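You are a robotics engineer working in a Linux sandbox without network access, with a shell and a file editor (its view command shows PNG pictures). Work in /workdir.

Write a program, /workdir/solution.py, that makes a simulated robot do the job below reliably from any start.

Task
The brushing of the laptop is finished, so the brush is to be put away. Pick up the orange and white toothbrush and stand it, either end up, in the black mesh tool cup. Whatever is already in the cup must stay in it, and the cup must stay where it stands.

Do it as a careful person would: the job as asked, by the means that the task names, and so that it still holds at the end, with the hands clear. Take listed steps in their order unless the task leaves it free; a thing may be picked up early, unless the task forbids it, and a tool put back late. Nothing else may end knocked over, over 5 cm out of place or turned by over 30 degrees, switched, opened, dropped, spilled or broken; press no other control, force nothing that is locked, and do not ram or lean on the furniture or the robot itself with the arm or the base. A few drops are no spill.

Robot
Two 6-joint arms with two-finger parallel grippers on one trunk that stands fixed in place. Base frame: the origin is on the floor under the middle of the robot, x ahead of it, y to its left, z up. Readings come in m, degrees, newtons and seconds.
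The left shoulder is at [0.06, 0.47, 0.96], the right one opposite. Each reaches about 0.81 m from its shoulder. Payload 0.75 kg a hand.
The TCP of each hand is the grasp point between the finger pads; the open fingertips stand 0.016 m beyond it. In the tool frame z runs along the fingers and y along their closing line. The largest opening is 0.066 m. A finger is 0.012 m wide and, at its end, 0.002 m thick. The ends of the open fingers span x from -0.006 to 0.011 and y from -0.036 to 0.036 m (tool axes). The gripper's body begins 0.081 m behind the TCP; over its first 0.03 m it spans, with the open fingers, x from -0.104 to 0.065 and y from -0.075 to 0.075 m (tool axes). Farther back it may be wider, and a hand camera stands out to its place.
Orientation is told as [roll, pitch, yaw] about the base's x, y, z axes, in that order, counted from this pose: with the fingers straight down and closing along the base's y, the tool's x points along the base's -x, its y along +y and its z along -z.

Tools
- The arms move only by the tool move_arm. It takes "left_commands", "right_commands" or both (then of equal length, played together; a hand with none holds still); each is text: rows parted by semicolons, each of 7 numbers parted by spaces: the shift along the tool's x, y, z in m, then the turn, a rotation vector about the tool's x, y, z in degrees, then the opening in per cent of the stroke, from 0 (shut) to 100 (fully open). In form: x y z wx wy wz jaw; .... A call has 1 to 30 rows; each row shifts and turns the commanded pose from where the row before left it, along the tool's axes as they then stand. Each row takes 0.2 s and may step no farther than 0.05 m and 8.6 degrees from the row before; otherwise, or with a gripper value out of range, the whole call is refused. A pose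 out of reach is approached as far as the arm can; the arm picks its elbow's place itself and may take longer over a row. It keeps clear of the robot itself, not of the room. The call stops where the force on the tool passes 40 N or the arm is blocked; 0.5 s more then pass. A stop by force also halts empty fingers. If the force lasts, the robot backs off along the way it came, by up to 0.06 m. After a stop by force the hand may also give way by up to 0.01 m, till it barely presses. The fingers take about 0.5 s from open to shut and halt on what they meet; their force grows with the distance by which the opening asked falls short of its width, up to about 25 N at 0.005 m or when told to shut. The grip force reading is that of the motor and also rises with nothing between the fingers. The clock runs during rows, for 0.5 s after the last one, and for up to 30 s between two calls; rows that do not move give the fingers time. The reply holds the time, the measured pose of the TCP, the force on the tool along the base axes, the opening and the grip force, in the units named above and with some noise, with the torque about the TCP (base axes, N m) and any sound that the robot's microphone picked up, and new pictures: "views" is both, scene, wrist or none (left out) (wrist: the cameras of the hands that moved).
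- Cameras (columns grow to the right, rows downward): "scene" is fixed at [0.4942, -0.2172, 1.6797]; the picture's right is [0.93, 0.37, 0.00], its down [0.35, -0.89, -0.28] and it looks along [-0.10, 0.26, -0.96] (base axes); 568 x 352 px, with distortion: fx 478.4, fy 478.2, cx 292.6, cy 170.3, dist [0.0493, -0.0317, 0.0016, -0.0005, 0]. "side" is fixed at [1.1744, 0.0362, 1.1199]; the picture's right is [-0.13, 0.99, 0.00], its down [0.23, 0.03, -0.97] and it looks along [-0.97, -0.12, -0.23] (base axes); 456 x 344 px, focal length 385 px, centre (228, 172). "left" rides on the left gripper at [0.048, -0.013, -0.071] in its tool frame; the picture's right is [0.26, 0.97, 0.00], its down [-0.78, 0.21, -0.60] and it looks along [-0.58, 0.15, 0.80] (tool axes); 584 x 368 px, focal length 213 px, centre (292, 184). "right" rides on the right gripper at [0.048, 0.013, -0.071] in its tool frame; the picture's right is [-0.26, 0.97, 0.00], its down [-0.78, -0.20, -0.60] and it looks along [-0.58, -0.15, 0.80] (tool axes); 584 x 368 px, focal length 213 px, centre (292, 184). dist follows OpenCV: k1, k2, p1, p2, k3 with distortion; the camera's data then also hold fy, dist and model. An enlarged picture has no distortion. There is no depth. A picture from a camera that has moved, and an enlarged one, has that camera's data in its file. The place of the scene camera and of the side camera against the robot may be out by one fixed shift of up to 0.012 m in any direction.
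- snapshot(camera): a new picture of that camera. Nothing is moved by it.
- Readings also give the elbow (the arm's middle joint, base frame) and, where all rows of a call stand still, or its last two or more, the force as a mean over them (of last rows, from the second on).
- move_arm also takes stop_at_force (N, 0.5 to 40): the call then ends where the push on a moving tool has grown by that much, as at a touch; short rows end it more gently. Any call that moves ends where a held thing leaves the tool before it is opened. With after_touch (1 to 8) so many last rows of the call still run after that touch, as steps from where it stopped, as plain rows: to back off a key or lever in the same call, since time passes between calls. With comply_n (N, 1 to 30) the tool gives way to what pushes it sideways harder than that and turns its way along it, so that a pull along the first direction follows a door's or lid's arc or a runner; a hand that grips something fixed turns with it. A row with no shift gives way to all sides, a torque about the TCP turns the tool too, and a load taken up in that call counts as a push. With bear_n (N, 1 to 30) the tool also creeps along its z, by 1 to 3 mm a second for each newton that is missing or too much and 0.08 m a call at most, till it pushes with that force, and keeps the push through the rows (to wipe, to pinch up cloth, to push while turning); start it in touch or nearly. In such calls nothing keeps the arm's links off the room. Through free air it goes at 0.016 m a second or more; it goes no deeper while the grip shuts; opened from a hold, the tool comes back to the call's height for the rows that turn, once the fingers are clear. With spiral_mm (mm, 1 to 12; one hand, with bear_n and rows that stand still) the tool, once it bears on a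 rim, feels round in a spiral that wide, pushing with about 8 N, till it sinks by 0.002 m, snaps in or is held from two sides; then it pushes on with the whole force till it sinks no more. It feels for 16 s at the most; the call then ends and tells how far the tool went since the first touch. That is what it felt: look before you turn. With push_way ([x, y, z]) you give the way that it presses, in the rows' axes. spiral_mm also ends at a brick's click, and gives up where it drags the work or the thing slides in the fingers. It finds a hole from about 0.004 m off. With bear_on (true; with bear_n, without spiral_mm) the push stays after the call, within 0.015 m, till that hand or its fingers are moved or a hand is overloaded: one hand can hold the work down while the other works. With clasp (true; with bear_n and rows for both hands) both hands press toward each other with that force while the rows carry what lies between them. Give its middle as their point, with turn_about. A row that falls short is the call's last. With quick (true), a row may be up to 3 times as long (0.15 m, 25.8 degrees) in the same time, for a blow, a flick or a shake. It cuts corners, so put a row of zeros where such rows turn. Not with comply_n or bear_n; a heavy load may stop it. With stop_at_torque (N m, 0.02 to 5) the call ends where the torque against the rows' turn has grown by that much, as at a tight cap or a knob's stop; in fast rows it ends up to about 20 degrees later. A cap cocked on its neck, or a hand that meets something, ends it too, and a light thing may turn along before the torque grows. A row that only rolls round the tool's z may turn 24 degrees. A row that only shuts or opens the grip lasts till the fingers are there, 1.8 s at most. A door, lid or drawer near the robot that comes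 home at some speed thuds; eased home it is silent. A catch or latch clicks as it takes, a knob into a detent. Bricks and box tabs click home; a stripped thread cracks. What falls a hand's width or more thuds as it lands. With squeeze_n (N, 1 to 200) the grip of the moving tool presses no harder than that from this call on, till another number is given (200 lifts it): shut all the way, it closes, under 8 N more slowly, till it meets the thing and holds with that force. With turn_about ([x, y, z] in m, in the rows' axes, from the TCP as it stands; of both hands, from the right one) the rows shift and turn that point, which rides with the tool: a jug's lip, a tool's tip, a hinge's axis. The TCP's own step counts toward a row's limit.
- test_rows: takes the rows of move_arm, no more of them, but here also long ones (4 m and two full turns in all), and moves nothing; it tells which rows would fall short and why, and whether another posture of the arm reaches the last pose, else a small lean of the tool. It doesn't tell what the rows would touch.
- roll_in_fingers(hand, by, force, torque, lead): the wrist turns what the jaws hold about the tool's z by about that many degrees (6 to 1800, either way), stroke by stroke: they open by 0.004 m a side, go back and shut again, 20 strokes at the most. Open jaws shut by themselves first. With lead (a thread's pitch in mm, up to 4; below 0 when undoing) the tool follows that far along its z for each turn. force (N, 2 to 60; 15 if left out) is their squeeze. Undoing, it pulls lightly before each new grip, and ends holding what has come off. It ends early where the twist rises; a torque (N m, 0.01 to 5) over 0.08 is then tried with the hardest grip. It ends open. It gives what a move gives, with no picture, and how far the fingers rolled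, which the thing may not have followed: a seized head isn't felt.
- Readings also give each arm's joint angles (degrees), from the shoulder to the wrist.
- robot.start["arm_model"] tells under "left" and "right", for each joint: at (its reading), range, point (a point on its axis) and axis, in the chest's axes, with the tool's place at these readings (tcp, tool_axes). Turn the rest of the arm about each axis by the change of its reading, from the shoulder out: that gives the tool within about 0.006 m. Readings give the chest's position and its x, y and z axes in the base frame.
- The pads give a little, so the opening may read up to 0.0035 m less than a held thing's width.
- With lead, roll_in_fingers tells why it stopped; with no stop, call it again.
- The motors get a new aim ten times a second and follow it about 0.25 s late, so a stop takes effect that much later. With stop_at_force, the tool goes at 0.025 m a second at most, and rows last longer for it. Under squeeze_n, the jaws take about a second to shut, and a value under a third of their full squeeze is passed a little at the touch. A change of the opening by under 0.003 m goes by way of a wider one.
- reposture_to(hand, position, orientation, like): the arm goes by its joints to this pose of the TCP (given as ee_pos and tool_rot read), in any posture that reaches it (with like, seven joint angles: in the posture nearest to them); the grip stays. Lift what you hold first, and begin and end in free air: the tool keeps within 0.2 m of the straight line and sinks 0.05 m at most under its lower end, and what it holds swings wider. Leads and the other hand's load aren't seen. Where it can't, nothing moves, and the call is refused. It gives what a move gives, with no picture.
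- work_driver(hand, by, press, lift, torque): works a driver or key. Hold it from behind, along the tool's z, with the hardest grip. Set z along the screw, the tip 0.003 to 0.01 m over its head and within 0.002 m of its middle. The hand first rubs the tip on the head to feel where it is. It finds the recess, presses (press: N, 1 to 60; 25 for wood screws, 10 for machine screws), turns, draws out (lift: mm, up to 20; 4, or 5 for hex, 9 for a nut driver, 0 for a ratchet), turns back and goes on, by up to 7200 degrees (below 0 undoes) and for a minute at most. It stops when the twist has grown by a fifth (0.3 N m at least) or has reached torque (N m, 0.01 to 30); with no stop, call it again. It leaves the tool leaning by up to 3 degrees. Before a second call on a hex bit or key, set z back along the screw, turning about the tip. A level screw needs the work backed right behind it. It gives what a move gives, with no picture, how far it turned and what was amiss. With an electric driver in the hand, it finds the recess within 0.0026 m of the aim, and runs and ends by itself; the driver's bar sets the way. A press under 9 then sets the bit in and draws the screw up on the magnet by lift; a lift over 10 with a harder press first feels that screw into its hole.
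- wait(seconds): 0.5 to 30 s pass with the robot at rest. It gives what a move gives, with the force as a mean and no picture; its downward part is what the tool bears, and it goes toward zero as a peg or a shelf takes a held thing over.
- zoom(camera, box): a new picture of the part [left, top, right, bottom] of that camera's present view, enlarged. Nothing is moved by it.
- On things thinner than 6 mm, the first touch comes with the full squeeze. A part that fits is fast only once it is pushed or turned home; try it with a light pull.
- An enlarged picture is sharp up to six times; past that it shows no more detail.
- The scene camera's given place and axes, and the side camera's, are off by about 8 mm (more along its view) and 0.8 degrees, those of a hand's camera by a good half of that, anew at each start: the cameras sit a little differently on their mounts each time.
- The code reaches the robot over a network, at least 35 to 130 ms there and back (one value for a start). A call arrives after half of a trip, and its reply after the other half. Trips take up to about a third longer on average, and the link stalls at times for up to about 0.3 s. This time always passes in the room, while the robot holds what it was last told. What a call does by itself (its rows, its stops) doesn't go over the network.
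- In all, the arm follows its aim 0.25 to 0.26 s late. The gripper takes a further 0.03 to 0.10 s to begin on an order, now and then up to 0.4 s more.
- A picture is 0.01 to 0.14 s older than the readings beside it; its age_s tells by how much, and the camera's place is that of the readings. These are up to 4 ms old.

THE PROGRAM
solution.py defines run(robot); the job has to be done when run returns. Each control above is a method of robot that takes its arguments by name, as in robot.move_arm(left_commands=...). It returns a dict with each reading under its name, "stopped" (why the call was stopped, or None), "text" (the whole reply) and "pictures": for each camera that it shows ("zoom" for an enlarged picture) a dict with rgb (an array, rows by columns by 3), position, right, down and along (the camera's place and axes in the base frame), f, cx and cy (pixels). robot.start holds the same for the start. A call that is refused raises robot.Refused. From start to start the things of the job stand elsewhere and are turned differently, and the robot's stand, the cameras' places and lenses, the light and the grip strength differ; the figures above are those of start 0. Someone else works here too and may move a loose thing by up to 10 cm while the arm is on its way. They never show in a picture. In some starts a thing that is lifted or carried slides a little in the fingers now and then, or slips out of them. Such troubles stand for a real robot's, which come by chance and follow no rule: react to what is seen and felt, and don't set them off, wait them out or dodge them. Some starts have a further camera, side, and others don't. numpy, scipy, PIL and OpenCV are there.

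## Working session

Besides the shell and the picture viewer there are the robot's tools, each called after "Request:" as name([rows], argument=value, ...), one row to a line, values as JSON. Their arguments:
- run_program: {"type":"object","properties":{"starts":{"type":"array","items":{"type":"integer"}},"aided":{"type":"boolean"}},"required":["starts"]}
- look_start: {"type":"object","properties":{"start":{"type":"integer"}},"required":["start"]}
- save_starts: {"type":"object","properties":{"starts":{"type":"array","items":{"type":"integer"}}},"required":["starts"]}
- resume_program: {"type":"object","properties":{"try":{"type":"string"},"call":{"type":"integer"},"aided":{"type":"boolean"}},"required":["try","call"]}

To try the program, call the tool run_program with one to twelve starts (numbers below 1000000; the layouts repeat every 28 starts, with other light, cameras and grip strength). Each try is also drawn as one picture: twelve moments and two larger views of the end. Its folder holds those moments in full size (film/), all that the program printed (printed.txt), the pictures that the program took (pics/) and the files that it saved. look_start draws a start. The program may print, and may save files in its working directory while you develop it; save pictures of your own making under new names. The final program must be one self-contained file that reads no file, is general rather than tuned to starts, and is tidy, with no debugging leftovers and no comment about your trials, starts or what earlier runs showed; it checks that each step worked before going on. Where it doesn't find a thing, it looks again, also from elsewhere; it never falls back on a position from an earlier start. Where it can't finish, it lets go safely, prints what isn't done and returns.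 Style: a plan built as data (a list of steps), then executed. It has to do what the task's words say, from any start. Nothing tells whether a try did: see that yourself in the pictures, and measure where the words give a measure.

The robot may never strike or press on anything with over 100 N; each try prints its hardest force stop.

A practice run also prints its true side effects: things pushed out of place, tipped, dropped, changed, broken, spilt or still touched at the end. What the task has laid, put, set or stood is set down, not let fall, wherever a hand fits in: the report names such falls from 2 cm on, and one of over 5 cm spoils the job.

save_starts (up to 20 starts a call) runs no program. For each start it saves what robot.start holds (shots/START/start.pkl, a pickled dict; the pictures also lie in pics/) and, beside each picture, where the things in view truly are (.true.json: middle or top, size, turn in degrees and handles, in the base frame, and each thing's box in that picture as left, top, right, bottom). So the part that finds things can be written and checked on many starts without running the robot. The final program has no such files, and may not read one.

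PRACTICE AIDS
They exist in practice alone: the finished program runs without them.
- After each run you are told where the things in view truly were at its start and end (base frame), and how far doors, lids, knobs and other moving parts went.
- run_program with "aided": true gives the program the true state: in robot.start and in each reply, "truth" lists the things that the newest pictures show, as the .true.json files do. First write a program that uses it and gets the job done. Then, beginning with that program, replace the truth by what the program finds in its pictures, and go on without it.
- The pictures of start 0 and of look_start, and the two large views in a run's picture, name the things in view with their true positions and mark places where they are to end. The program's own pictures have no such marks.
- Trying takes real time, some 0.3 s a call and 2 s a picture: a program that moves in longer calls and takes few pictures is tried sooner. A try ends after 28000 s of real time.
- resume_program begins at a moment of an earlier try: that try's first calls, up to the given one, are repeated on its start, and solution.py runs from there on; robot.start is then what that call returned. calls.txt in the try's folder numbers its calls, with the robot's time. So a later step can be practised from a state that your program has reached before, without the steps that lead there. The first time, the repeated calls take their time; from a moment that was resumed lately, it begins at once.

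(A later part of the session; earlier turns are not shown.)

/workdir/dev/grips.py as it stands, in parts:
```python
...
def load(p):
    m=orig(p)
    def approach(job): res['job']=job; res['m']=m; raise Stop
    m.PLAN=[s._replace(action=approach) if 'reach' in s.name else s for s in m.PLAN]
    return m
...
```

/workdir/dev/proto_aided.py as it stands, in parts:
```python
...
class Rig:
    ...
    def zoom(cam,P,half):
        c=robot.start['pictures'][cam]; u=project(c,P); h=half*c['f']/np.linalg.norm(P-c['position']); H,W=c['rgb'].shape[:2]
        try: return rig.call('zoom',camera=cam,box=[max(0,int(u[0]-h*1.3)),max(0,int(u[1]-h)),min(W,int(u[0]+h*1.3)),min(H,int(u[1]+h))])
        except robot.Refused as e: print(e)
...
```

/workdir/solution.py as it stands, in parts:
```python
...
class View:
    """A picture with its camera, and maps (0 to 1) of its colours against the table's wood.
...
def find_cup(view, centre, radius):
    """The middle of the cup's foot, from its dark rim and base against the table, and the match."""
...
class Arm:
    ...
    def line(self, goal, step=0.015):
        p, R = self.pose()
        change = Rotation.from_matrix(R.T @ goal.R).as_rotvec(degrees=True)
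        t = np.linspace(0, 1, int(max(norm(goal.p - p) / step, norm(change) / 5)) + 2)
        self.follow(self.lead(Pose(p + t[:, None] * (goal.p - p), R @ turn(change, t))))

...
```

```bash
cd /workdir && sed -n 1,560p solution.py
```

```text
"""Stand the orange and white toothbrush in the black mesh tool cup.

The brush is pinched near one end with the fingers slanting along it, turned long end
down, aimed at a free part of the cup with the scene camera and lowered until it rests.
The steps are listed in PLAN at the end of the file. Lengths are in m, angles in degrees.
"""
from collections import namedtuple

import cv2
import numpy as np
from scipy.spatial.transform import Rotation

UP = np.array([0.0, 0.0, 1.0])
FINGERS_DOWN = np.diag([-1.0, 1.0, -1.0])

# The work place.
TABLE = 0.77
WORK_AREA, WORK_RADIUS = np.array([0.6, 0.0, TABLE]), 0.36
LOW_CLUTTER, TALL_CLUTTER = 0.025, 0.2       # the laptop's base; its screen and what stands as far back
TALL_FROM_EDGE = 0.225
CUP_RADIUS, CUP_HEIGHT = 0.044, 0.101
STICK_RADIUS = 0.007
WOOD_WARMTH = 0.115                          # the table's red less its blue, over their sum

# The brush, as stations along it from the handle's end to the head.
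BRUSH_LENGTH, HANDLE_LENGTH, BRUSH_REST = 0.19, 0.105, 0.007
STATIONS = np.arange(0.005, 0.186, 0.005)
BEND = np.interp(STATIONS, [0.1, 0.12, 0.135, 0.157, 0.163], [0, -0.0045, -0.0075, -0.008, -0.001])
HALF_WIDTH = np.interp(STATIONS, [0, 0.015, 0.1, 0.13, 0.157, 0.163],
                       [0.004, 0.006, 0.006, 0.0035, 0.003, 0.007])

# The gripper, in its tool frame.
STROKE = 0.066
PINCH = np.array([0.004, 0.0, 0.009])
FINGER_OUTLINE = np.array([[0.0098, 0.0115, 0], [0.0073, 0, 0.016], [-0.0023, 0, 0.016], [-0.0052, 0, 0]])

# The arm.
LONGEST_REACH = 0.598                   # from the shoulder to the wrist
FRICTION_LAG = np.array([0, 1.1, 0, 0.5, 0, 0, 0])      # how far each joint trails its command

# How the job is done.
HANDLE_GRIPS = (0.045, 0.04, 0.055, 0.035, 0.065)       # distances from the brush's end, the best first
NECK_GRIPS = (0.055, 0.05, 0.065, 0.045)
NECK_WIDTH = 0.009                      # a wider pinch at that end is on the head
LOOKS_AT_BRUSH = (0.13, 0.07, 0.04)     # distances back along the fingers
CLEAR, HOVER = CUP_HEIGHT + 0.085, CUP_HEIGHT + 0.065       # heights of the brush's tip over the table
OVER_RIM, UNDER_RIM = CUP_HEIGHT + 0.04, CUP_HEIGHT - 0.01
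OFF_CENTRE, LEAN = 0.008, 11.0          # of the standing brush, toward the free side of the cup
CREEP_STEP, TOUCH_FORCE = 0.003, 2.5
MOST_SETBACKS = 8

Pose = namedtuple('Pose', 'p R')
Grip = namedtuple('Grip', 'arm station head_down slant roll jaw')
Step = namedtuple('Step', 'name action retry')


class Setback(Exception):
    """A step's check failed."""


# ---------------------------------------------------------------- geometry

def norm(v):
    return np.linalg.norm(v, axis=-1)


def unit(v):
    return v / np.maximum(norm(v), 1e-9)[..., None]


def dot(a, b):
    return (a * b).sum(-1)


def heading(angle):
    a = np.radians(angle)
    return np.stack([np.cos(a), np.sin(a), 0 * a], -1)


def level(xy):
    return np.concatenate([xy[..., :2], 0 * xy[..., :1]], -1)


def turn(axis, angle):
    return Rotation.from_rotvec(axis * np.asarray(angle)[..., None], degrees=True).as_matrix()


def angle_between(Ra, Rb):
    return np.degrees(np.arccos(np.clip(((Ra * Rb).sum((-1, -2)) - 1) / 2, -1, 1)))


def frame(z, toward):
    """Axes with the given z, and x as near to `toward` as can be."""
    y = unit(np.cross(z, toward))
    return np.stack(np.broadcast_arrays(np.cross(y, z), y, z), -1)


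def placed(pose, points):
    """Tool points in the base frame, for one pose or many."""
    return pose.p[..., None, :] + points @ np.swapaxes(pose.R, -1, -2)


def stand_off(pose, back):
    """A pose drawn back along the fingers, and a little more along the table."""
    z = pose.R[..., 2]
    return Pose(pose.p - back * (z + 0.17 * unit(level(z))), pose.R)


def segment_distance(points, a, b):
    t = np.clip(dot(points - a, b - a) / dot(b - a, b - a), 0, 1)
    return norm(points - a - t[..., None] * (b - a))


def prism_distance(outside, above):
    """Signed distance to an upright prism, from those to its side and its top."""
    return np.hypot(np.maximum(outside, 0), np.maximum(above, 0)) + np.minimum(np.maximum(outside, above), 0)


def ramp(value, zero, one):
    return np.clip((value - zero) / (one - zero), 0, 1)


def span(half, step):
    return np.arange(-round(half / step), round(half / step) + 1) * step


def grid(*axes):
    return np.stack(np.meshgrid(*axes, indexing='ij'), -1).reshape(-1, len(axes)).astype(float)


def search(score, seeds, steps):
    """The best of the seeds, refined in shrinking steps, and its score."""
    values = np.concatenate([score(part) for part in np.array_split(seeds, len(seeds) // 4000 + 1)])
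    best = seeds[values.argmax()]
    for shrink in (0.5, 0.5, 0.25, 0.25):
        near = best + shrink * grid(*[(-step, 0, step) for step in steps])
        values = score(near)
        best = near[values.argmax()]
    return best, values.max()


def spine(middle, axis, face):
    """The brush's centre line; its axis points to the head, its bristles along `face`."""
    along = (STATIONS - BRUSH_LENGTH / 2)[:, None] * axis[..., None, :]
    return middle[..., None, :] + along + BEND[:, None] * face[..., None, :]


def lying(brush):
    """Centre line of a brush on the table, given as x, y, yaw and roll."""
    axis, roll = heading(brush[..., 2]), np.radians(brush[..., 3:])
    face = np.cross(UP, axis) * np.cos(roll) - UP * np.abs(np.sin(roll))
    return spine(level(brush) + (TABLE + BRUSH_REST) * UP, axis, face)


def upright(tip, top, facing, head_down):
    """Centre line of a brush whose lower end is at `tip` and that passes through `top`."""
    axis = unit(top - tip)
    middle = tip + axis * BRUSH_LENGTH / 2
    return spine(middle, -axis if head_down else axis, frame(axis, heading(facing))[..., 0])


def leaning(way, angle):
    return unit(UP + np.tan(np.radians(angle))[..., None] * way)


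def hanging(tip, axes, spins):
    """Turns of the tool that hang a brush with this tip along these upward axes, spun about them."""
    return frame(axes, heading(spins)) @ np.swapaxes(frame(unit(PINCH - tip), UP), -1, -2)


def hand_points(jaw, side):
    """Points on the surface of a gripper and its camera; the first four are the fingertips."""
    gap, both = STROKE * jaw / 200, (-1, 1)
    fingers = [(x, s * (gap + thickness), z)
               for z, back, front, thickness in ((0.016, -0.003, 0.008, 0.002), (0, -0.006, 0.011, 0.012),
                                                 (-0.015, -0.014, 0.018, 0.019), (-0.03, -0.022, 0.026, 0.026),
                                                 (-0.05, -0.031, 0.033, 0.031))
               for s in both for x in (back, front)]
    body = [(s * (0.032 - 0.15 * abs(y)), y, z)
            for y in np.linspace(-0.077, 0.077, 9) for s in (-1, 0, 1) for z in (-0.07, -0.097)]
    camera = [(x, side * y, z) for x, z in ((0.06, -0.075), (0.047, -0.063)) for y in (0.003, 0.023)]
    motor = [(x, y, z) for x, z in ((-0.065, -0.08), (-0.1, -0.079), (-0.118, -0.1), (-0.075, -0.128))
             for y in (-0.028, 0, 0.028)]
    wrist = [(0.03 * a, 0.03 * b, z) for z in (-0.13, -0.17, -0.21) for a in both for b in both]
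    return np.array(fingers + body + camera + motor + wrist)


# ---------------------------------------------------------------- seeing

class View:
    """A picture with its camera, and maps (0 to 1) of its colours against the table's wood.

    `overexposed` allows for wood so bright that it shows less warmth than its own shadows do.
    """

    def __init__(self, picture, spot, shift=0.0, overexposed=False):
        self.picture, self.spot = picture, spot
        self.eye = np.array(picture['position'], float) + shift
        self.axes = np.array([picture['right'], picture['down'], picture['along']], float)
        rgb = cv2.GaussianBlur(picture['rgb'].astype(np.float32), (0, 0), 0.7) + 8
        around = self.sample(rgb, level(spot) + grid(span(0.12, 0.004), span(0.12, 0.004), [TABLE]))
        around = around[around[:, 0] > 0] if around.any() else rgb.reshape(-1, 3)
        usual, brightest = np.percentile(around[:, 0], [60, 96])
        wood = np.median(around[around[:, 0] >= max(usual, 0.85 * brightest)], axis=0)
        r, g, b = np.moveaxis(rgb / wood, -1, 0)
        lost = overexposed * np.clip(WOOD_WARMTH - (wood[0] - wood[2]) / (wood[0] + wood[2]), 0, 0.08)
        warm, lit = (r - b) / (r + b) - lost * ramp(r, 0.99, 0.9), ramp(r, 0.35, 0.55)
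        grey = ramp(warm, -0.03 + 0.15 * lost, -0.08 + 0.5 * lost)
        self.light = np.log(r + g)
        self.dark = ramp(g, 0.75, 0.3)
        self.table = ramp(g, 0.55, 0.7) * (1 - grey) * ramp(warm, 0.25, 0.15)
        self.orange = np.maximum(ramp(warm, 0.27, 0.42) * lit, ramp(r - b, 0.25, 0.42)) * ramp(g / r, 0.4, 0.5)
        self.pale = grey * ramp(rgb[..., 2] / wood[0], 0.33, 0.48)
        self.white = grey * ramp(r, 0.6, 0.75)
        self.vivid = np.maximum(ramp(g / r, 0.5, 0.4) * lit, ramp(g / r, 1.4, 1.8))

    def pixels(self, points):
        camera = self.picture
        d = (points - self.eye) @ self.axes.T
        depth = np.maximum(d[..., 2], 1e-3)
        x, y = d[..., 0] / depth, d[..., 1] / depth
        if 'dist' in camera:
            k1, k2, p1, p2, k3 = camera['dist']
            r2 = np.minimum(x * x + y * y, 1)
            gain = 1 + r2 * (k1 + r2 * (k2 + r2 * k3))
            x, y = (x * gain + 2 * p1 * x * y + p2 * (r2 + 2 * x * x),
                    y * gain + 2 * p2 * x * y + p1 * (r2 + 2 * y * y))
        return np.stack([camera['cx'] + camera['f'] * x, camera['cy'] + camera.get('fy', camera['f']) * y], -1)

    def scale(self, points):
        """Pixels to the metre at these points."""
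        return self.picture['f'] / np.maximum((points - self.eye) @ self.axes[2], 1e-3)

    @staticmethod
    def at(image, pixels):
        flat = pixels.astype(np.float32).reshape(-1, 2)
        rows = np.pad(flat, ((0, -len(flat) % 1024), (0, 0))).reshape(-1, 1024, 2)
        values = cv2.remap(image.astype(np.float32), rows, None, cv2.INTER_LINEAR)
        return values.reshape(-1, *image.shape[2:])[:len(flat)].reshape(pixels.shape[:-1] + image.shape[2:])

    def sample(self, image, points):
        return self.at(image, self.pixels(points))

    def paint(self, image, a, b, width, value):
        ends = [tuple(self.pixels(p).astype(int).tolist()) for p in (a, b)]
        cv2.line(image, *ends, value, int(np.clip(width * self.scale(b), 1, 500)))

    def ignore(self, sticks):
        """Take the cup's tools out of the pale map; white in front of them stays."""
        for foot, top in sticks:
            self.paint(self.pale, foot, top, 0.016, 0)
        self.pale = np.maximum(self.pale, self.white)
        return self

    def off_brush(self):
        """Map of the distance to the nearest patch in the brush's colours, up to a finger's width."""
        scale, solid = self.scale(self.spot), np.uint8(self.orange + self.pale > 0.5)
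        for operation, size in ((cv2.MORPH_CLOSE, 0.004), (cv2.MORPH_OPEN, 0.003)):
            solid = cv2.morphologyEx(solid, operation, np.ones((int(size * scale) | 1,) * 2))
        return np.minimum(cv2.distanceTransform(1 - solid, cv2.DIST_L2, 5) / scale, 0.015)


def brush_match(view, lines):
    """How well each centre line has the brush's colours on it, and none beside or beyond it.

    The second result is the length of the line that the picture shows.
    """
    u, scale = view.pixels(lines), view.scale(lines)[..., None]
    along = unit(u[:, -1] - u[:, 0])[:, None]
    across, width = along[..., ::-1] * [1, -1] * scale, HALF_WIDTH[:, None]
    colours = np.dstack([view.orange, view.pale])
    wanted, unwanted = np.where(STATIONS[:, None] < HANDLE_LENGTH, [1, 0.6], [0.7, 1]), np.array([1, 0.8])
    inside = sum(view.at(colours, u + across * width * k) for k in (-0.6, 0, 0.6)) / 3
    beside = sum(view.at(colours, u + across * (width + 0.003) * k) for k in (-1, 1)) / 2
    match = dot(inside, wanted) - beside @ unwanted
    for end, way in ((0, -1), (-1, 1)):
        beyond = u[:, [end]] + way * along * scale[:, [end]] * np.array([[0.007], [0.009], [0.012]])
        match[:, end] -= (view.at(colours, beyond) @ unwanted).sum(-1)
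    shown = view.at(np.ones_like(view.pale), u) * (np.abs(dot(np.gradient(u, axis=1), along)) + 0.1)
    return dot(match, shown) / (shown.sum(-1) + 1e-6), shown.sum(-1) / view.scale(view.spot)


def fit_brush(view, lines, seeds, steps, firmness=0.0, free_end=None):
    """The values whose line covers the most of the brush, and its match.

    `firmness` draws the values to zero; the station `free_end` must itself lie on the brush.
    """
    astray = None if free_end is None else 15 * view.off_brush()

    def score(x):
        line = lines(x)
        match, length = brush_match(view, line)
        total = 10 * (match - 0.25) * length - dot(firmness * x, x)
        return total if astray is None else total - view.sample(astray, line[:, free_end])

    best, _ = search(score, seeds, steps)
    match, length = brush_match(view, lines(best[None]))
    return best, match[0] * min(1, length[0] / 0.02)


def find_lying_brush(view, centre, radius):
    """The brush on the table as (x, y, yaw, roll), and its match. Orange bars give the places to try."""
    side, near, yaws = span(radius, 0.003), span(0.054, 0.003), np.arange(0.0, 180, 6)
    spots = level(centre) + grid(side, side, [TABLE + BRUSH_REST])
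    orange = view.sample(view.orange, spots).reshape(len(side), -1)
    along, across = (grid(near, near, [0]) @ heading(yaws + angle).T for angle in (0, 90))

    def stripe(offset):
        masks = (abs(along) < 0.05) & (abs(across - offset) < 0.006)
        return np.array([cv2.filter2D(orange, -1, (m / m.sum()).reshape(len(near), -1)).ravel() for m in masks.T])

    bars = stripe(0) - np.maximum(stripe(-0.018), stripe(0.018))
    found = []
    for _ in range(6):
        way, spot = np.unravel_index(bars.argmax(), bars.shape)
        bars[:, norm(spots - spots[spot]) < 0.06] = -1
        slide, aside, yaw, flip, roll = grid(span(0.09, 0.006), span(0.006, 0.003), yaws[way] + span(6, 3),
                                             [0, 180], [0, 90, 180]).T
        middles = spots[spot] + slide[:, None] * heading(yaw) + aside[:, None] * heading(yaw + 90)
        brush, match = fit_brush(view, lying, np.c_[middles[:, :2], yaw + flip, roll], [0.004, 0.004, 2, 60])
        line = lying(brush)
        shown = view.sample(np.ones_like(view.pale), line).mean()
        found.append((brush, match * shown * (view.sample(view.orange, line).mean() > 0.03)))
    return max(found, key=lambda f: f[1])


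def track_lying_brush(view, brush, pivot, radius):
    """Find a known brush again from a hand, which may be pitched a little about `pivot`."""
    along, across = heading(brush[2]), heading(brush[2] + 90)

    def moved(x):
        shift = x[..., :1] * along + x[..., 1:2] * across
        return brush + np.concatenate([shift[..., :2], x[..., 2:3], 0 * x[..., :1]], -1)

    def lines(x):
        return pivot + (lying(moved(x)) - pivot) @ turn(across, x[:, 3])

    seeds = grid(span(radius, 0.005), span(radius, 0.003), span(9, 3), span(4, 4))
    best, match = fit_brush(view, lines, seeds, [0.005, 0.002, 2, 3], np.array([0.12 / radius ** 2, 0, 0, 0.001]))
    return moved(best), match


def find_held_brush(view, pinch, tip, head_down):
    """Where the pinch and the lower tip of a hanging brush are seen, and the match."""
    def ends(x):
        top = pinch + level(x[..., 2:4])
        return top + unit(tip + level(x) - top) * norm(tip - pinch), top

    def lines(x):
        return upright(*ends(x), x[:, 4], head_down)

    seeds = grid(*[span(0.06, 0.006)] * 2, *[span(0.024, 0.008)] * 2, [0, 90, 180, 270])
    best, match = fit_brush(view, lines, seeds, [0.005] * 4 + [60], np.array([8, 8, 60, 60, 0]), -int(head_down))
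    seen_tip, seen_pinch = ends(best)
    return seen_pinch, seen_tip, match


def match_standing_brush(view, cup):
    """How well the picture shows a brush that stands on the cup's floor and leans in its mouth."""
    seeds = grid(span(0.036, 0.009), span(0.036, 0.009), np.arange(0, 360, 5), [0.026, 0.037], [0, 90, 180, 270])
    found = []
    for head_down in (False, True):
        def lines(x):
            foot = level(x) * np.minimum(1, 0.038 / (norm(x[:, :2]) + 1e-9))[:, None]
            mouth = heading(x[:, 2]) * np.minimum(x[:, 3:4], 0.04) + CUP_HEIGHT * UP
            return upright(cup + foot, cup + mouth, x[:, 4], head_down)

        best, match = fit_brush(view, lines, seeds, [0.006, 0.006, 4, 0.006, 60])
        bright = view.sample(np.maximum(view.orange, view.white), lines(best[None])).mean()
        found.append(match * (bright > 0.25))
    return max(found)


def find_cup(view, centre, radius):
    """The middle of the cup's foot, from its dark rim and base against the table, and the match."""
    ring = heading(np.arange(0.0, 360, 10))

    def score(xy):
        circles = level(xy)[:, None, None] + (TABLE + np.array([0.003, CUP_HEIGHT - 0.002]))[:, None, None] * UP
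        inner = view.sample(view.dark, circles + (CUP_RADIUS - 0.002) * ring)
        return 2 * (inner * view.sample(view.table, circles + (CUP_RADIUS + 0.003) * ring)).mean((1, 2))

    xy, match = search(score, centre[:2] + grid(span(radius, 0.003), span(radius, 0.003)), [0.002, 0.002])
    return level(xy) + TABLE * UP, match


def find_contents(view, cup):
    """The tools that lean in the cup, each as its foot and its top."""
    shown = np.maximum(view.pale, view.vivid)
    at_rim, across = grid(np.arange(0, 360, 4), np.arange(120, 241, 6)).T
    feet = cup + 0.035 * heading(at_rim + across)
    rises = cup + 0.037 * heading(at_rim) + CUP_HEIGHT * UP - feet
    handles = feet[:, None] + np.linspace(0.55, 1.05, 12)[:, None] * rises[:, None]
    sticks = []
    for _ in range(4):
        match = view.sample(cv2.GaussianBlur(shown, (0, 0), 0.003 * view.scale(cup)), handles).mean(-1)
        if match.max() < 0.25:
            break
        foot, rise = feet[match.argmax()], rises[match.argmax()]
        lengths = np.arange(1, 1.35, 0.02)
        length = lengths[view.sample(shown, foot + lengths[:, None] * rise) > 0.3].max(initial=1)
        sticks.append((foot, foot + (length + 0.07) * rise))
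        view.paint(shown, *sticks[-1], 0.022, 0)
    return sticks


def find_mount_error(view, pose, opening):
    """How far a hand camera sits from its given place (tool axes), told by the fingertips."""
    outline = FINGER_OUTLINE + [0, opening / 2, 0]

    def score(shift):
        total = -300 * dot(shift, shift)
        for side in (-1, 1):
            u = view.pixels(placed(pose, outline * [1, side, 1] - shift[:, None]))
            edges = np.diff(u, axis=1)[:, :, None]
            on = u[:, :-1, None] + edges * np.linspace(0.05, 0.95, 8)[:, None]
            out = unit(edges)[..., ::-1] * [-1.5, 1.5] * side
            contrast = view.at(view.light, on + out) - view.at(view.light, on - out)
            total = total + np.clip(contrast, -0.3, 1).mean((1, 2)) / 2
        return total

    return search(score, grid(*[span(0.012, 0.0012)] * 3), [0.001] * 3)


class Room:
    """What stands on the table, as the scene camera shows it."""
    CELL = 0.003

    def __init__(self):
        self.cup, self.sticks = None, []
        self.shift = np.zeros(3)        # from where the arm reads a place to where this camera sees it
        self.free = []                  # (height, map of the distance to things of that height)

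    def map_clutter(self, view, brush):
        """Distance from each place to the nearest thing on the table but the brush and the cup."""
        side = span(WORK_RADIUS, self.CELL)
        spots = (WORK_AREA + grid(side, side, [0])).reshape(len(side), len(side), 3)
        wood = view.table.copy()
        view.paint(wood, *lying(brush)[[0, -1]], 0.03, 1)
        view.paint(wood, self.cup, self.cup + CUP_HEIGHT * UP, 2 * CUP_RADIUS + 0.014, 1)
        for foot, top in self.sticks:
            view.paint(wood, foot, top, 0.03, 1)
        bare = cv2.morphologyEx(np.uint8(view.sample(view.table, spots) > 0.5), cv2.MORPH_OPEN, np.ones((5, 5)))
        count, labels, stats, _ = cv2.connectedComponentsWithStats(bare)
        if count > 1:
            front_edge = spots[labels == 1 + stats[1:, cv2.CC_STAT_AREA].argmax(), 0].min()
            covered = (spots[..., 0] > front_edge + 0.01) & (view.sample(1 - wood, spots) > 0.8)
            clutter = cv2.morphologyEx(np.uint8(covered), cv2.MORPH_OPEN, np.ones((3, 3)))
            tall = clutter * np.uint8(spots[..., 0] > front_edge + TALL_FROM_EDGE)
            self.free = [(height, self.CELL * (cv2.distanceTransform(1 - mask, cv2.DIST_L2, 5)
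                                               - cv2.distanceTransform(mask, cv2.DIST_L2, 5)))
                         for height, mask in ((LOW_CLUTTER, clutter), (TALL_CLUTTER, tall)) if mask.any()]

    def gap_to_contents(self, points):
        gaps = [segment_distance(points + self.shift, *stick) - STICK_RADIUS for stick in self.sticks]
        return np.min(gaps + [np.ones(points.shape[:-1])], axis=0)

    def gap_to_wall(self, points):
        """Room between points and the cup's thin wall, from inside or outside."""
        d = points + self.shift - self.cup
        return prism_distance(np.abs(norm(d[..., :2]) - CUP_RADIUS), d[..., 2] - CUP_HEIGHT)

    def gap(self, points):
        """Room between points and anything that stands on the table."""
        seen = points + self.shift
        above, gaps = seen[..., 2] - TABLE, [self.gap_to_contents(points)]
        cells = np.rint((seen - WORK_AREA + WORK_RADIUS)[..., :2] / self.CELL).astype(int)
        for height, free in self.free:
            x, y = np.moveaxis(np.clip(cells, 0, len(free) - 1), -1, 0)
            gaps.append(prism_distance(free[x, y], above - height))
        if self.cup is not None:
            gaps.append(prism_distance(norm((seen - self.cup)[..., :2]) - CUP_RADIUS, above - CUP_HEIGHT))
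        return np.min(gaps, axis=0)

    def in_cup(self, way, height):
        """A point over the cup's floor, where the arm reads it."""
        return self.cup - self.shift + way + height * UP

    def free_way(self):
        """The level direction in which a brush has the most room to go down and to lean."""
        ways = heading(np.arange(0.0, 360, 5))[:, None]
        heights = np.linspace(0, 0.14, 15)[:, None]
        gaps = [self.gap_to_contents(self.in_cup(ways * out, heights))
                for out in (2 * OFF_CENTRE, heights * 0.35)]
        room = np.minimum(np.concatenate(gaps, -1), 0.03)
        return ways[np.argmax(room.min(-1) + room.mean(-1) - 1e-4 * ways[:, 0, 0]), 0]


# ---------------------------------------------------------------- moving

class Arm:
    """One arm's kinematics and motions. Rows are reckoned from the measured pose."""

    def __init__(self, job, name):
        start = job.robot.start
        model, chest = start['arm_model'][name], np.array(start['chest position'])
        self.job, self.name, self.jaw = job, name, 100
        self.points, self.axes, self.at = np.array(model['point']) + chest, np.array(model['axis']), model['at']
        self.home = Pose(np.array(model['tcp']) + chest, np.array(model['tool_axes']).T)
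        self.shoulder, elbow, wrist = self.points[[1, 3, 5]]
        self.upper, self.fore, self.hand = norm(elbow - self.shoulder), norm(wrist - elbow), norm(self.home.p - wrist)
        self.side = np.sign(self.axes[0][2])
        self.raised = np.degrees(np.arccos((elbow - self.shoulder)[2] / self.upper)) - self.at[1]
        self.mount_error, self.mount_match = np.zeros(3), 0.3
        self.lag = np.zeros(7)
        self.drag = 4.0     # the upward force that friction alone shows while the tool sinks

    def reading(self, key):
        return self.job.readings[f'{self.name}_{key}']

    def pose(self):
        turned = Rotation.from_euler('xyz', self.reading('tool_rot'), degrees=True).as_matrix()
        return Pose(np.array(self.reading('ee_pos')), turned @ FINGERS_DOWN)

    def pinching(self):
        return self.jaw == 0 and 0.0012 < self.reading('grip_width') < 0.022

    def forward(self, joints):
        p, R = self.home
        for i in (6, 5, 4, 3, 1, 0):
            T = turn(self.axes[i], joints[:, i] - self.at[i])
            p, R = self.points[i] + (T @ (p - self.points[i])[..., None])[..., 0], T @ R
        return Pose(p, R)

    def inverse(self, pose):
        """Joint angles with the elbow up; a wrist out of reach is drawn in."""
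        y, z = pose.R[..., 1], pose.R[..., 2]
        wrist = pose.p - self.hand * z - self.shoulder
        azimuth = np.degrees(np.arctan2(wrist[..., 1], wrist[..., 0]))
        slope, d = np.arccos(wrist[..., 2] / norm(wrist)), np.minimum(norm(wrist), LONGEST_REACH)
        upper = slope - np.arccos(np.clip((self.upper ** 2 + d * d - self.fore ** 2) / (2 * self.upper * d), -1, 1))
        fore = slope + np.arccos(np.clip((self.fore ** 2 + d * d - self.upper ** 2) / (2 * self.fore * d), -1, 1))
        forearm = heading(azimuth) * np.sin(fore)[..., None] + UP * np.cos(fore)[..., None]
        hinge, bend = heading(azimuth + 90), unit(np.cross(forearm, z))
        twist = np.arctan2(dot(z, hinge), dot(z, np.cross(hinge, forearm)))
        pitch = np.arccos(np.clip(dot(forearm, z), -1, 1))
        roll = np.arctan2(dot(np.cross(bend, y), z), dot(bend, y))
        lift = np.degrees(upper) - self.raised
        return np.stack([self.side * azimuth, lift, 0 * lift, np.degrees(fore) - lift, self.side * np.degrees(twist),
                         np.degrees(pitch), self.side * np.degrees(roll)], -1)

    def ease(self, pose):
        """How far a pose is inside the arm's limits, as a length."""
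        q = self.inverse(pose)
        reach = norm(pose.p - self.hand * pose.R[..., 2] - self.shoulder)
        spare = np.minimum.reduce([69 - q[..., 1], q[..., 5] - 10, 168 - abs(q[..., 4]), 165 - abs(q[..., 6])])
        return np.minimum(LONGEST_REACH + 0.003 - reach, 0.003 * spare)

    def links(self, pose):
        """Points along the forearm and the upper arm."""
        q = self.inverse(pose)
        slope = np.radians(q[..., 1:2] + self.raised)
        elbow = self.shoulder + self.upper * (heading(self.side * q[..., 0]) * np.sin(slope) + UP * np.cos(slope))
        t = np.linspace(0, 1, 8)[:, None]
        return np.concatenate([elbow[..., None, :] + t * (end - elbow)[..., None, :]
                               for end in (pose.p - self.hand * pose.R[..., 2], self.shoulder)], -2)

    def arc(self, start, end):
        """Poses from start to end with the joints turning evenly, a row apart."""
        a, b = self.inverse(start), self.inverse(end)
```

```bash
cd /workdir && sed -n 560,1099p solution.py
```

```text
        a, b = self.inverse(start), self.inverse(end)
        p, R = self.forward(np.linspace(a, b, 21))
        rows = 20 * max(norm(np.diff(p, axis=0)).max() / 0.025, angle_between(R[:-1], R[1:]).max() / 7)
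        return self.forward(np.linspace(a, b, int(rows) + 2))

    def lead(self, path):
        """The commands for a path: each joint is led by its lag, taken up anew where it turns back."""
        joints = self.inverse(path)
        commands = [joints[0] + self.lag]
        for before, after in zip(joints, joints[1:]):
            lag = np.clip(self.lag + 5 * (after - before), -FRICTION_LAG, FRICTION_LAG)
            if abs(lag - self.lag).max() > 0.5:
                commands.append(before + lag)
            commands.append(after + lag)
            self.lag = lag
        return self.forward(np.array(commands))

    def follow(self, path, jaws=None):
        """Command a path, by its steps from row to row; return the last reply."""
        p, R = path
        shifts = (np.diff(p, axis=0)[:, None] @ R[:-1])[:, 0]
        turns = Rotation.from_matrix(np.swapaxes(R[:-1], 1, 2) @ R[1:]).as_rotvec(degrees=True)
        table = np.c_[shifts, turns, np.full(len(shifts), self.jaw) if jaws is None else jaws]
        rows = [' '.join(f'{value:.5f}' for value in row) for row in table]
        held = self.pinching()
        for first in range(0, len(rows), 30):
            reply = self.job.call('move_arm', **{f'{self.name}_commands': '; '.join(rows[first:first + 30])})
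            if held and not self.pinching():
                raise Setback('the brush has left the fingers')
            if reply['stopped'] and jaws is None:
                raise Setback(reply['stopped'])
        return reply

    def line(self, goal, step=0.015):
        p, R = self.pose()
        change = Rotation.from_matrix(R.T @ goal.R).as_rotvec(degrees=True)
        t = np.linspace(0, 1, int(max(norm(goal.p - p) / step, norm(change) / 5)) + 2)
        self.follow(self.lead(Pose(p + t[:, None] * (goal.p - p), R @ turn(change, t))))

    def shift(self, by, step=0.015):
        p, R = self.pose()
        self.line(Pose(p + by, R), step)

    def ease_off(self, by):
        """Take back a push: the command moves, and friction holds the tool where it is."""
        p, R = self.pose()
        self.follow(Pose(np.array([p, p + by]), np.array([R, R])))

    def settle(self, point, goal, tolerance):
        """Bring a point of the tool over its goal, against the joints' friction."""
        for _ in range(3):
            miss = level(goal - placed(self.pose(), point[None])[0])
            if norm(miss) < tolerance:
                break
            self.shift(miss)

    def set_jaw(self, jaw):
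        """Open or shut the fingers gently, with the tool at rest."""
        jaws = np.r_[np.linspace(self.jaw, jaw, 4)[1:], jaw]
        self.jaw = jaw
        for _ in range(3):
            p, R = self.pose()
            if not self.follow(Pose(np.array([p] * 5), np.array([R] * 5)), jaws)['stopped']:
                return
            jaws[:] = jaw
        raise Setback('the fingers were stopped')

    def creep(self, point, goal, beyond):
        """Lower a point of the tool till it rests on something; return its height over the goal there."""
        stalls, here = 0, placed(self.pose(), point[None])[0]
        while stalls < 8:
            if here[2] < goal[2] - beyond:
                raise Setback('nothing was touched on the way down')
            self.shift(0.4 * level(goal - here) * (stalls == 0) - CREEP_STEP * UP)
            before, here = here, placed(self.pose(), point[None])[0]
            push = self.reading('ft_force')[2]
            stalls = stalls + 1 if before[2] - here[2] < 0.4 * CREEP_STEP else 0
            if stalls == 0 and push > 1.5:
                self.drag += 0.4 * (push - self.drag)
            elif stalls >= 2 and push > self.drag + TOUCH_FORCE:
                break
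        self.ease_off(stalls * CREEP_STEP * UP)
        return here[2] - goal[2]

    def calibrate(self, picture):
        error, match = find_mount_error(View(picture, WORK_AREA), self.pose(), self.reading('grip_width'))
        if match > self.mount_match:
            self.mount_error, self.mount_match = error, match

    def look(self, spot):
        """A new picture of the hand's camera, read as well exposed and as overexposed."""
        picture = self.job.call('snapshot', camera=self.name)['pictures'][self.name]
        if self.mount_match < 0.55:
            self.calibrate(picture)
        return [View(picture, spot, self.pose().R @ self.mount_error, overexposed) for overexposed in (False, True)]


# ---------------------------------------------------------------- the job

class Job:
    """What is known so far, and the actions of the plan's steps."""

    def __init__(self, robot):
        self.robot, self.readings = robot, robot.start
        self.scene = View(robot.start['pictures']['scene'], WORK_AREA)
        self.arms = [Arm(self, name) for name in ('left', 'right')]
        for arm in self.arms:
            arm.calibrate(robot.start['pictures'][arm.name])
        self.room = Room()
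        self.brush = self.brush_in_scene = None     # as the arm reads it, and as the scene camera does
        self.grip = self.picked_at = None
        self.tip = self.posture = self.way = None   # the held brush's tip (tool frame), its turn and lean
        self.stirred = self.done = False            # stirred: the cup's contents may have shifted

    def call(self, tool, **arguments):
        reply = getattr(self.robot, tool)(**arguments)
        if 'left_ee_pos' in reply:
            self.readings = reply
        return reply

    def holding(self):
        return self.grip is not None and self.grip.arm.pinching()

    # Looking.

    def overview(self):
        return View(self.call('snapshot', camera='scene')['pictures']['scene'], WORK_AREA)

    def close_up(self, spot, radius):
        size = np.array(self.scene.picture['rgb'].shape[1::-1])
        half = np.minimum(radius * self.scene.scale(spot), size / 2 - 1)
        middle = np.clip(self.scene.pixels(spot), half, size - half)
        box = [int(edge) for edge in (*(middle - half), *(middle + half))]
        return View(self.call('zoom', camera='scene', box=box)['pictures']['zoom'], spot)

    def other_views(self):
        """Enlarged parts of the scene, views from each hand in turn, then the whole scene again."""
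        for spot in WORK_AREA + grid([-0.05, 0.15], [0, -0.2, 0.2], [0]):
            yield self.close_up(spot, 0.17)
        for arm in self.arms:
            outward = heading(30 * arm.side)
            R = turn(np.cross(outward, UP), 25) @ turn(UP, 30 * arm.side) @ FINGERS_DOWN
            self.travel(arm, Pose(np.array([0.43, -0.14 * arm.side, 1.02]), R))
            views = arm.look(WORK_AREA)
            self.park(arm, 0.42)
            yield from views
        yield self.overview()

    def spot_cup(self, view):
        cup, match = find_cup(view, WORK_AREA, WORK_RADIUS)
        if match > 0.3:
            view = self.close_up(cup + 0.07 * UP, 0.11)
            cup, match = find_cup(view, cup, 0.045)
        if match > 0.5:
            self.room.cup, self.room.sticks, self.stirred = cup, find_contents(view, cup), False
        return match > 0.5

    def spot_brush(self, view):
        brush, match = find_lying_brush(view, WORK_AREA, WORK_RADIUS)
        if match < 0.1:
            return False
        middle = level(brush) + TABLE * UP
        seen, seen_match = find_lying_brush(self.close_up(middle, 0.15), middle, 0.15)
        self.brush_in_scene = seen if seen_match > 0.35 else None
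        self.brush = brush if self.brush_in_scene is None else seen - np.r_[self.room.shift, 0]
        return max(match, seen_match) > 0.35

    def brush_stands(self):
        spot = self.room.cup + 0.07 * UP
        view = self.close_up(spot, 0.16).ignore(self.room.sticks)
        standing = match_standing_brush(view, self.room.cup)
        return standing > 0.3 and find_lying_brush(view, spot, 0.2)[1] < max(standing, 0.6)

    def brush_in_place(self):
        """Whether the brush's last place in the scene still fits about as well as any other."""
        if self.brush_in_scene is None:
            return True
        middle = level(self.brush_in_scene) + TABLE * UP
        view = self.close_up(middle, 0.15)
        here, _ = brush_match(view, lying(self.brush_in_scene)[None])
        return here[0] > find_lying_brush(view, middle, 0.15)[1] - 0.25

    def cup_in_place(self, view=None):
        view = view or self.close_up(self.room.cup + 0.05 * UP, 0.13)
        cup, match = find_cup(view, self.room.cup, 0.05)
        return match > 0.4 and norm(cup - self.room.cup) < 0.008

    # Going from place to place.

    def travel(self, arm, goal):
        """Swing to a pose, rising at the start and the end as far as keeps the hand and brush clear."""
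        body = hand_points(arm.jaw, arm.side)
        if arm.pinching():
            body = np.r_[body, np.linspace(PINCH - 0.05 * unit(self.tip - PINCH), self.tip, 12)]
        start, routes = arm.pose(), []
        for early, late in grid([0, 0.05, 0.1, 0.15, 0.2, 0.25], [0, 0.05, 0.1]):
            stops = [start] + [Pose(p + rise * UP, R) for (p, R), rise in ((start, early), (goal, late)) if rise]
            arcs = [arm.arc(a, b) for a, b in zip(stops, stops[1:] + [goal])]
            path = Pose(*[np.concatenate([arcs[0][k][:1]] + [arc[k][1:] for arc in arcs]) for k in (0, 1)])
            points = placed(path, body)
            gaps = np.minimum(self.room.gap(points), points[..., 2] - TABLE).min(-1)
            routes.append(((np.maximum(0.04 - gaps, 0) ** 2).sum() + 0.002 * (early + late), path))
        arm.follow(arm.lead(min(routes, key=lambda route: route[0])[1]))

    def park(self, arm, out=0.33):
        goal = Pose(np.array([0.28, -out * arm.side, 1.08]), FINGERS_DOWN)
        p, R = arm.pose()
        if p[2] < TABLE + 0.2:
            arm.shift(-0.09 * R[:, 2] + 0.025 * UP, 0.01)
        if norm(p - goal.p) > 0.04:
            self.travel(arm, goal)

    def close_fingers(self):
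        arm, (p, R) = self.grip.arm, self.grip_poses(*self.grip[1:])
        arm.line(Pose(p + 0.022 * UP, R), 0.008)
        arm.settle(PINCH, p + R @ PINCH, 0.003)
        if arm.creep(PINCH, p + R @ PINCH, 0.025) > 0.015:
            raise Setback('the fingers met something above the table')
        if abs(self.grip.roll) > 5:
            arm.set_jaw(28)
            arm.creep(PINCH, p + R @ PINCH, 0.03)
        arm.ease_off(-0.003 * R[:, 2])
        arm.set_jaw(0)
        if not arm.pinching():
            raise Setback('the fingers have shut on nothing')

    def lay_back(self):
        arm, (p, R) = self.grip.arm, self.picked_at
        self.lift()
        self.travel(arm, Pose(p + 0.07 * UP, R))
        arm.line(Pose(p + 0.02 * UP, R), 0.008)
        arm.creep(np.zeros(3), p, 0.02)
        arm.set_jaw(self.grip.jaw)

    # Choosing poses.

    def grip_poses(self, station, head_down, slant, roll, jaw):
        """Poses that pinch the lying brush at a station, with the lower fingertip on the table."""
        line = lying(self.brush)
        along = unit(level(line[station + 2] - line[station - 2]) + level(line[-1] - line[0]) * 0.1)
        along = along if head_down else -along
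        down = turn(along, roll) @ -UP
        slant = np.radians(slant)[..., None]
        R = frame(along * np.sin(slant) + down * np.cos(slant), down)
        p = line[station] - R @ PINCH
        lowest = placed(Pose(p, R), hand_points(jaw, 1)[:4])[..., 2].min(-1)
        return Pose(p + (TABLE - lowest)[..., None] * UP, R)

    def upright_ease(self, arm, tips):
        """For each place of the tip in the tool: how far inside its limits the arm can stand the brush in the cup."""
        R = hanging(tips, leaning(self.way, LEAN), np.arange(0, 360, 10)[:, None])
        hang = (R @ tips[..., None])[..., 0]
        return np.min([arm.ease(Pose(place - hang, R)) for place in self.way_down()], axis=0).max(0)

    def choose_grip(self):
        slant, roll = grid(np.arange(30, 56, 5), span(40, 5)).T
        self.way, options = self.room.free_way(), []
        for arm in self.arms:
            for head_down, places in ((True, HANDLE_GRIPS), (False, NECK_GRIPS)):
                for rank, from_end in enumerate(places):
                    at = from_end if head_down else BRUSH_LENGTH - from_end
                    station = int(np.abs(STATIONS - at).argmin())
                    tips = PINCH + turn(np.array([0, 1, 0]), slant) @ [from_end - BRUSH_LENGTH, 0, 0]
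                    later = np.minimum(self.upright_ease(arm, tips), 0.02)
                    for jaw in (55, 40):
                        poses = self.grip_poses(station, head_down, slant, roll, jaw)
                        stages = [stand_off(poses, back) for back in (0, 0.02) + LOOKS_AT_BRUSH]
                        points = [placed(stage, hand_points(jaw, arm.side)) for stage in stages]
                        margin = np.min([arm.ease(stage) for stage in stages]
                                        + [self.room.gap(part).min(-1) for part in points]
                                        + [points[0][:, 16:, 2].min(-1) - TABLE], axis=0)
                        merit = (1.5 * np.minimum(margin, 0.015) + 0.1 * np.minimum(margin, 0.03) + 0.5 * later
                                 + 0.0003 * jaw - 0.000016 * roll ** 2 - 0.0001 * abs(slant - 45) - 0.0015 * rank)
                        best = np.argmax(merit - (margin < 0))
                        options.append((margin[best] > -0.002, merit[best],
                                        Grip(arm, station, head_down, slant[best], roll[best], jaw)))
        possible, _, self.grip = max(options, key=lambda option: option[:2])
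        if not possible:
            raise Setback('no hand can get at the brush')

    def over_foot(self, height):
        """A point over the place where the brush's tip is to stand."""
        return self.room.in_cup(OFF_CENTRE * self.way, height)

    def way_down(self):
        return self.over_foot(OVER_RIM), self.over_foot(UNDER_RIM), self.over_foot(0.01)

    def tip_place(self):
        return placed(self.grip.arm.pose(), self.tip[None])[0]

    def tip_miss(self):
        return level(self.over_foot(0) - self.tip_place())

    def tip_at(self, place, R):
        return Pose(place - R @ self.tip, R)

    def margin(self, pose):
        """The least of the room that the hand, the hanging brush and the joints have at a pose."""
        arm = self.grip.arm
        shaft = placed(pose, np.linspace(self.tip, PINCH, 15))
        return np.minimum.reduce([arm.ease(pose), self.room.gap(placed(pose, hand_points(15, arm.side))).min(-1),
                                  self.room.gap_to_wall(shaft).min(-1), self.room.gap_to_contents(shaft).min(-1)])

    def sight(self, pose):
        """How clear of the hand and arm the scene camera's view of the brush's lower half is."""
        arm, eye = self.grip.arm, self.scene.eye - self.room.shift
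        hand, links = placed(pose, hand_points(15, arm.side)), arm.links(pose)
        gaps = []
        for part in (self.tip, 0.7 * self.tip + 0.3 * PINCH):
            spot = placed(pose, part[None])
            gaps += [segment_distance(hand, spot, eye).min(-1) - 0.014,
                     segment_distance(links, spot, eye).min(-1) - 0.05]
        return np.min(gaps, axis=0)

    def choose_posture(self):
        """Choose the tool's turn for entering the cup; return a place from which the tip can be seen."""
        self.way = self.room.free_way()
        final = leaning(self.way, LEAN)
        x, y, spins = grid(span(0.36, 0.12), span(0.36, 0.12), np.arange(0, 360, 10)).T
        axes = unit(final + np.c_[x, y, 0 * x])
        R = hanging(self.tip, axes, spins)
        entry = [self.tip_at(self.over_foot(h), R) for h in (HOVER, OVER_RIM, UNDER_RIM)]
        margin = np.min([self.margin(pose) for pose in entry], axis=0)
        merit = np.minimum(margin, 0.012) * 3 + 0.1 * margin - 0.04 * norm(axes - final) - (margin < 0.002)
        near = np.argsort(-merit)[:200]
        R, merit, options = R[near], merit[near], []
        for aside in grid(span(0.12, 0.06), span(0.12, 0.06), [0]):
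            place = self.over_foot(HOVER) + aside
            pose = self.tip_at(place, R)
            total = (merit + np.minimum(self.sight(pose), 0.021) - 0.015 * aside.any() - 0.03 * norm(aside)
                     - (self.margin(pose) < 0.002))
            options.append((total.max(), R[total.argmax()], place))
        total, self.posture, place = max(options, key=lambda option: option[0])
        if total < -0.5:
            raise Setback('the brush cannot be turned upright in this grip')
        return place

    def resting_posture(self):
        """The turn of the tool, a short way off for the joints, in which the brush leans toward the free side."""
        lean, spins = grid(LEAN + np.array([-3, 0, 3, 6]), np.arange(0, 360, 5)).T
        arm, R = self.grip.arm, hanging(self.tip, leaning(self.way, lean), spins)
        poses = [self.tip_at(place, R) for place in self.way_down()]
        margin = np.min([self.margin(pose) for pose in poses], axis=0)
        change = abs(arm.inverse(poses[0]) - arm.inverse(arm.pose())).max(-1)
        merit = (np.minimum(margin, 0.015) + 0.15 * np.minimum(arm.ease(poses[0]), 0.035)
                 - 0.0001 * change - 0.0008 * abs(lean - LEAN) - (change > 120))
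        return R[merit.argmax()]

    def sight_tip(self):
        """Correct the tip's place in the hand from the scene camera; tell whether it was seen."""
        pose = self.grip.arm.pose()
        pinch, tip = placed(pose, np.array([PINCH, self.tip])) + self.room.shift
        view = self.close_up((tip + pinch + self.room.cup + CUP_HEIGHT * UP) / 3, 0.14).ignore(self.room.sticks)
        if not self.cup_in_place(view):
            raise Setback('the cup is no longer where it was')
        if self.sight(pose) < -0.005:
            return False
        seen_pinch, seen_tip, match = find_held_brush(view, pinch, tip, self.grip.head_down)
        if match < 0.35:
            return False
        self.room.shift = self.room.shift + seen_pinch - pinch
        self.tip = PINCH + pose.R.T @ (seen_tip - seen_pinch)
        return True

    def bring_tip(self, place):
        self.grip.arm.line(self.tip_at(place, self.posture), 0.008)
        self.grip.arm.settle(self.tip, place, 0.004)
        if norm(self.tip_place() - place) > 0.03:
            raise Setback('the arm does not bring the tip to its place')

    def home_in(self):
        for _ in range(3):
            self.bring_tip(self.over_foot(OVER_RIM))
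            if not self.sight_tip() or norm(self.tip_miss()) < 0.007:
                break
        if norm(self.tip_miss()) > 0.015:
            raise Setback('the tip is not over the free part of the cup')

    # The steps.

    def clear_view(self):
        if self.holding():
            self.lay_back()
        for arm in self.arms:
            self.park(arm)

    def survey(self):
        view = self.overview()
        if not (self.spot_cup(view) or any(map(self.spot_cup, self.other_views()))):
            raise Setback('the cup is not to be seen')
        if self.picked_at is not None and self.brush_stands():
            self.done = True
            return
        if not (self.spot_brush(view) or any(map(self.spot_brush, self.other_views()))):
            raise Setback('the brush is not to be seen')
        self.room.map_clutter(view, self.brush + np.r_[self.room.shift, 0])

    def approach(self):
        self.choose_grip()
        self.grip.arm.jaw = self.grip.jaw
        self.travel(self.grip.arm, stand_off(self.grip_poses(*self.grip[1:]), LOOKS_AT_BRUSH[0]))
        if not self.brush_in_place():
            raise Setback('the brush has been moved')
        if not self.cup_in_place():
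            raise Setback('the cup is no longer where it was')

    def centre(self):
        arm = self.grip.arm
        for number, back in enumerate(LOOKS_AT_BRUSH):
            goal = self.grip_poses(*self.grip[1:])
            if number:
                arm.line(stand_off(goal, back), 0.01)
            self.brush, match = max((track_lying_brush(view, self.brush, arm.pose().p, 0.02 if number else 0.04)
                                     for view in arm.look(goal.p)), key=lambda fit: fit[1])
            if match < 0.35:
                raise Setback('the hand camera does not show the brush where it was')
            if self.brush_in_scene is not None:
                self.room.shift = (lying(self.brush_in_scene) - lying(self.brush))[self.grip.station]
            if norm(self.room.shift) > 0.045:
                self.room.shift = np.zeros(3)
                raise Setback('the hand camera and the scene camera disagree')

    def pinch(self):
        """Bristles give no firm hold, so a pinch on the head is taken again farther down the neck."""
        arm = self.grip.arm
        self.close_fingers()
        for _ in range(2):
            if self.grip.head_down or arm.reading('grip_width') < NECK_WIDTH:
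                break
            arm.set_jaw(self.grip.jaw)
            arm.shift(0.015 * UP, 0.008)
            self.brush = self.brush - np.r_[0.01 * heading(self.brush[2]), 0]
            self.close_fingers()
        self.picked_at, line = arm.pose(), lying(self.brush)
        held = line[norm(level(line - placed(self.picked_at, PINCH[None]))).argmin()]
        rest = line[-1 if self.grip.head_down else 0] - held
        self.tip = PINCH + self.picked_at.R.T @ (rest + 0.005 * unit(rest))

    def lift(self):
        """Raise the brush straight up, till it is well over the cup and its contents."""
        for _ in range(4):
            missing = TABLE + CLEAR - self.tip_place()[2]
            if missing < 0.01:
                return
            self.grip.arm.shift(missing * UP, 0.012)
        raise Setback('the hand does not rise far enough')

    def watch_cup(self):
        """See that the cup is as it was; else draw the hand aside and find it anew."""
        if not self.stirred and self.cup_in_place():
            return
        arm, (p, R) = self.grip.arm, self.grip.arm.pose()
        for aside in (0.16, 0.26):
            self.travel(arm, Pose(np.array([p[0], self.room.cup[1] - aside * arm.side, p[2]]), R))
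            if self.spot_cup(self.overview()):
                return
        raise Setback('the cup is not to be seen')

    def carry(self):
        for _ in range(4):
            place, expected = self.choose_posture(), self.tip
            self.travel(self.grip.arm, self.tip_at(place, self.posture))
            if (self.sight_tip() and self.sight(self.grip.arm.pose()) > 0 and norm(self.tip - expected) < 0.025
                    and self.margin(self.tip_at(self.over_foot(OVER_RIM), self.posture)) > 0.004):
                return
        raise Setback('the tip of the brush is not to be seen')

    def aim(self):
        self.grip.arm.shift(self.tip_miss())
        self.home_in()

    def lean(self):
        self.posture = self.resting_posture()
        self.home_in()

    def enter(self):
        self.stirred = True
        self.bring_tip(self.over_foot(UNDER_RIM))
        self.sight_tip()
        if norm(level(self.tip_place() - self.room.in_cup(0, 0))) > CUP_RADIUS - 0.008:
            raise Setback('the tip has not gone into the cup')

    def set_down(self):
        foot = self.over_foot(0.003)
        self.bring_tip(foot + 0.03 * UP)
        if self.grip.arm.creep(self.tip, foot, 0.035) > 0.045:
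            raise Setback('the brush has caught on something above the floor of the cup')

    def release(self):
        self.grip.arm.set_jaw(50)
        self.grip.arm.shift(0.01 * UP, 0.005)
        self.park(self.grip.arm)

    def confirm(self):
        self.done = self.brush_stands()
        if not self.done:
            raise Setback('the brush is not seen to stand in the cup')


# Each step checks its own outcome. If that fails with the brush still in hand, the plan goes on
# from the step named last; otherwise it begins anew.
PLAN = [
    Step('clear the view', Job.clear_view, 'clear the view'),
    Step('find the cup and the brush', Job.survey, 'clear the view'),
    Step('reach for the brush', Job.approach, 'clear the view'),
    Step('centre the fingers on it', Job.centre, 'clear the view'),
    Step('pinch it', Job.pinch, 'clear the view'),
    Step('lift it', Job.lift, 'clear the view'),
    Step('see where the cup is', Job.watch_cup, 'lift it'),
    Step('turn the brush upright', Job.carry, 'lift it'),
    Step('aim its tip', Job.aim, 'lift it'),
    Step('lean it toward the free side', Job.lean, 'lift it'),
    Step('guide the tip into the cup', Job.enter, 'lift it'),
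    Step('set it on the floor of the cup', Job.set_down, 'lift it'),
    Step('let go and draw back', Job.release, 'clear the view'),
    Step('see that it stands', Job.confirm, 'clear the view'),
]


def run(robot):
    job, names = Job(robot), [step.name for step in PLAN]
    index, setbacks = 0, []
    while not job.done and len(setbacks) < MOST_SETBACKS:
        step = PLAN[index]
        try:
            step.action(job)
            index += 1
        except (Setback, robot.Refused) as trouble:
            print(f'Could not {step.name}: {trouble}.')
            setbacks.append(step.name)
            regrip = not job.holding() or setbacks.count(step.name) % 3 == 0
            index = 0 if regrip else names.index(step.retry)
    if job.done:
        print('The toothbrush stands in the cup.')
        return
    try:
        job.clear_view()
    except (Setback, robot.Refused) as trouble:
        print(f'Could not put the brush down and draw back: {trouble}.')
    print('Not done: the toothbrush was not seen to stand in the cup.')
```

```bash
cd /workdir && cat > dev/cupshift.py <<'EOF'
import sys, glob, json, os
import numpy as np, cv2
sys.path.insert(0, '/workdir')
import solution as S
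from PIL import Image
run = sys.argv[1]
cx, cy = float(sys.argv[2]), float(sys.argv[3])
tiles = []
for f in sorted(glob.glob(run + '/pics/*zoom.json')):
    pic = json.load(open(f))
    pic['rgb'] = np.array(Image.open(f[:-5] + '.png').convert('RGB'))
    try:
        v = S.View(pic, np.array([cx, cy, 0.77]))
        cup, m = S.find_cup(v, np.array([cx, cy, 0.77]), 0.045)
        print(os.path.basename(f), np.round(cup[:2], 4), round(m, 2))
    except Exception as e:
        print(f, 'err', e, list(pic))
fs = sorted(glob.glob(run + '/film/*.png'))
print(Image.open(fs[0]).size)
EOF
python3 dev/cupshift.py runs/024_start16218 0.58 -0.13
python3 - <<'EOF'
import glob, numpy as np, cv2
from PIL import Image, ImageDraw
fs = sorted(glob.glob('/workdir/runs/024_start16218/film/*.png'))
im0 = Image.open(fs[0]); W,H = im0.size
cx, cy = 186/320*W, 138/200*H
r = 45
sheet = Image.new('RGB', (4*360, 3*360))
for i,f in enumerate(fs):
    t = Image.open(f).convert('RGB').crop((int(cx-r), int(cy-r-10), int(cx+r), int(cy+r-10))).resize((360,360), Image.LANCZOS)
    d = ImageDraw.Draw(t); d.text((4,4), f.split('/')[-1], fill=(255,0,255))
    d.line((0,305,360,305), fill=(0,255,0)); d.line((265,0,265,360), fill=(0,255,0))
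    sheet.paste(t, (360*(i%4), 360*(i//4)))
sheet.save('/workdir/dev/cup16218.png')
EOF
```

```text
005_zoom.json [ 0.5785 -0.1275] 0.9
006_zoom.json [ 0.5785 -0.1275] 0.91
009_zoom.json [ 0.579  -0.1275] 0.92
010_zoom.json [ 0.5785 -0.1275] 0.91
039_zoom.json [ 0.5785 -0.1275] 0.88
042_zoom.json [ 0.5785 -0.1275] 0.83
045_zoom.json [ 0.5785 -0.1275] 0.85
049_zoom.json [ 0.5785 -0.1275] 0.86
051_zoom.json [ 0.579  -0.1275] 0.81
054_zoom.json [ 0.5785 -0.1275] 0.85
077_zoom.json [ 0.5775 -0.1245] 0.86
(640, 400)
```

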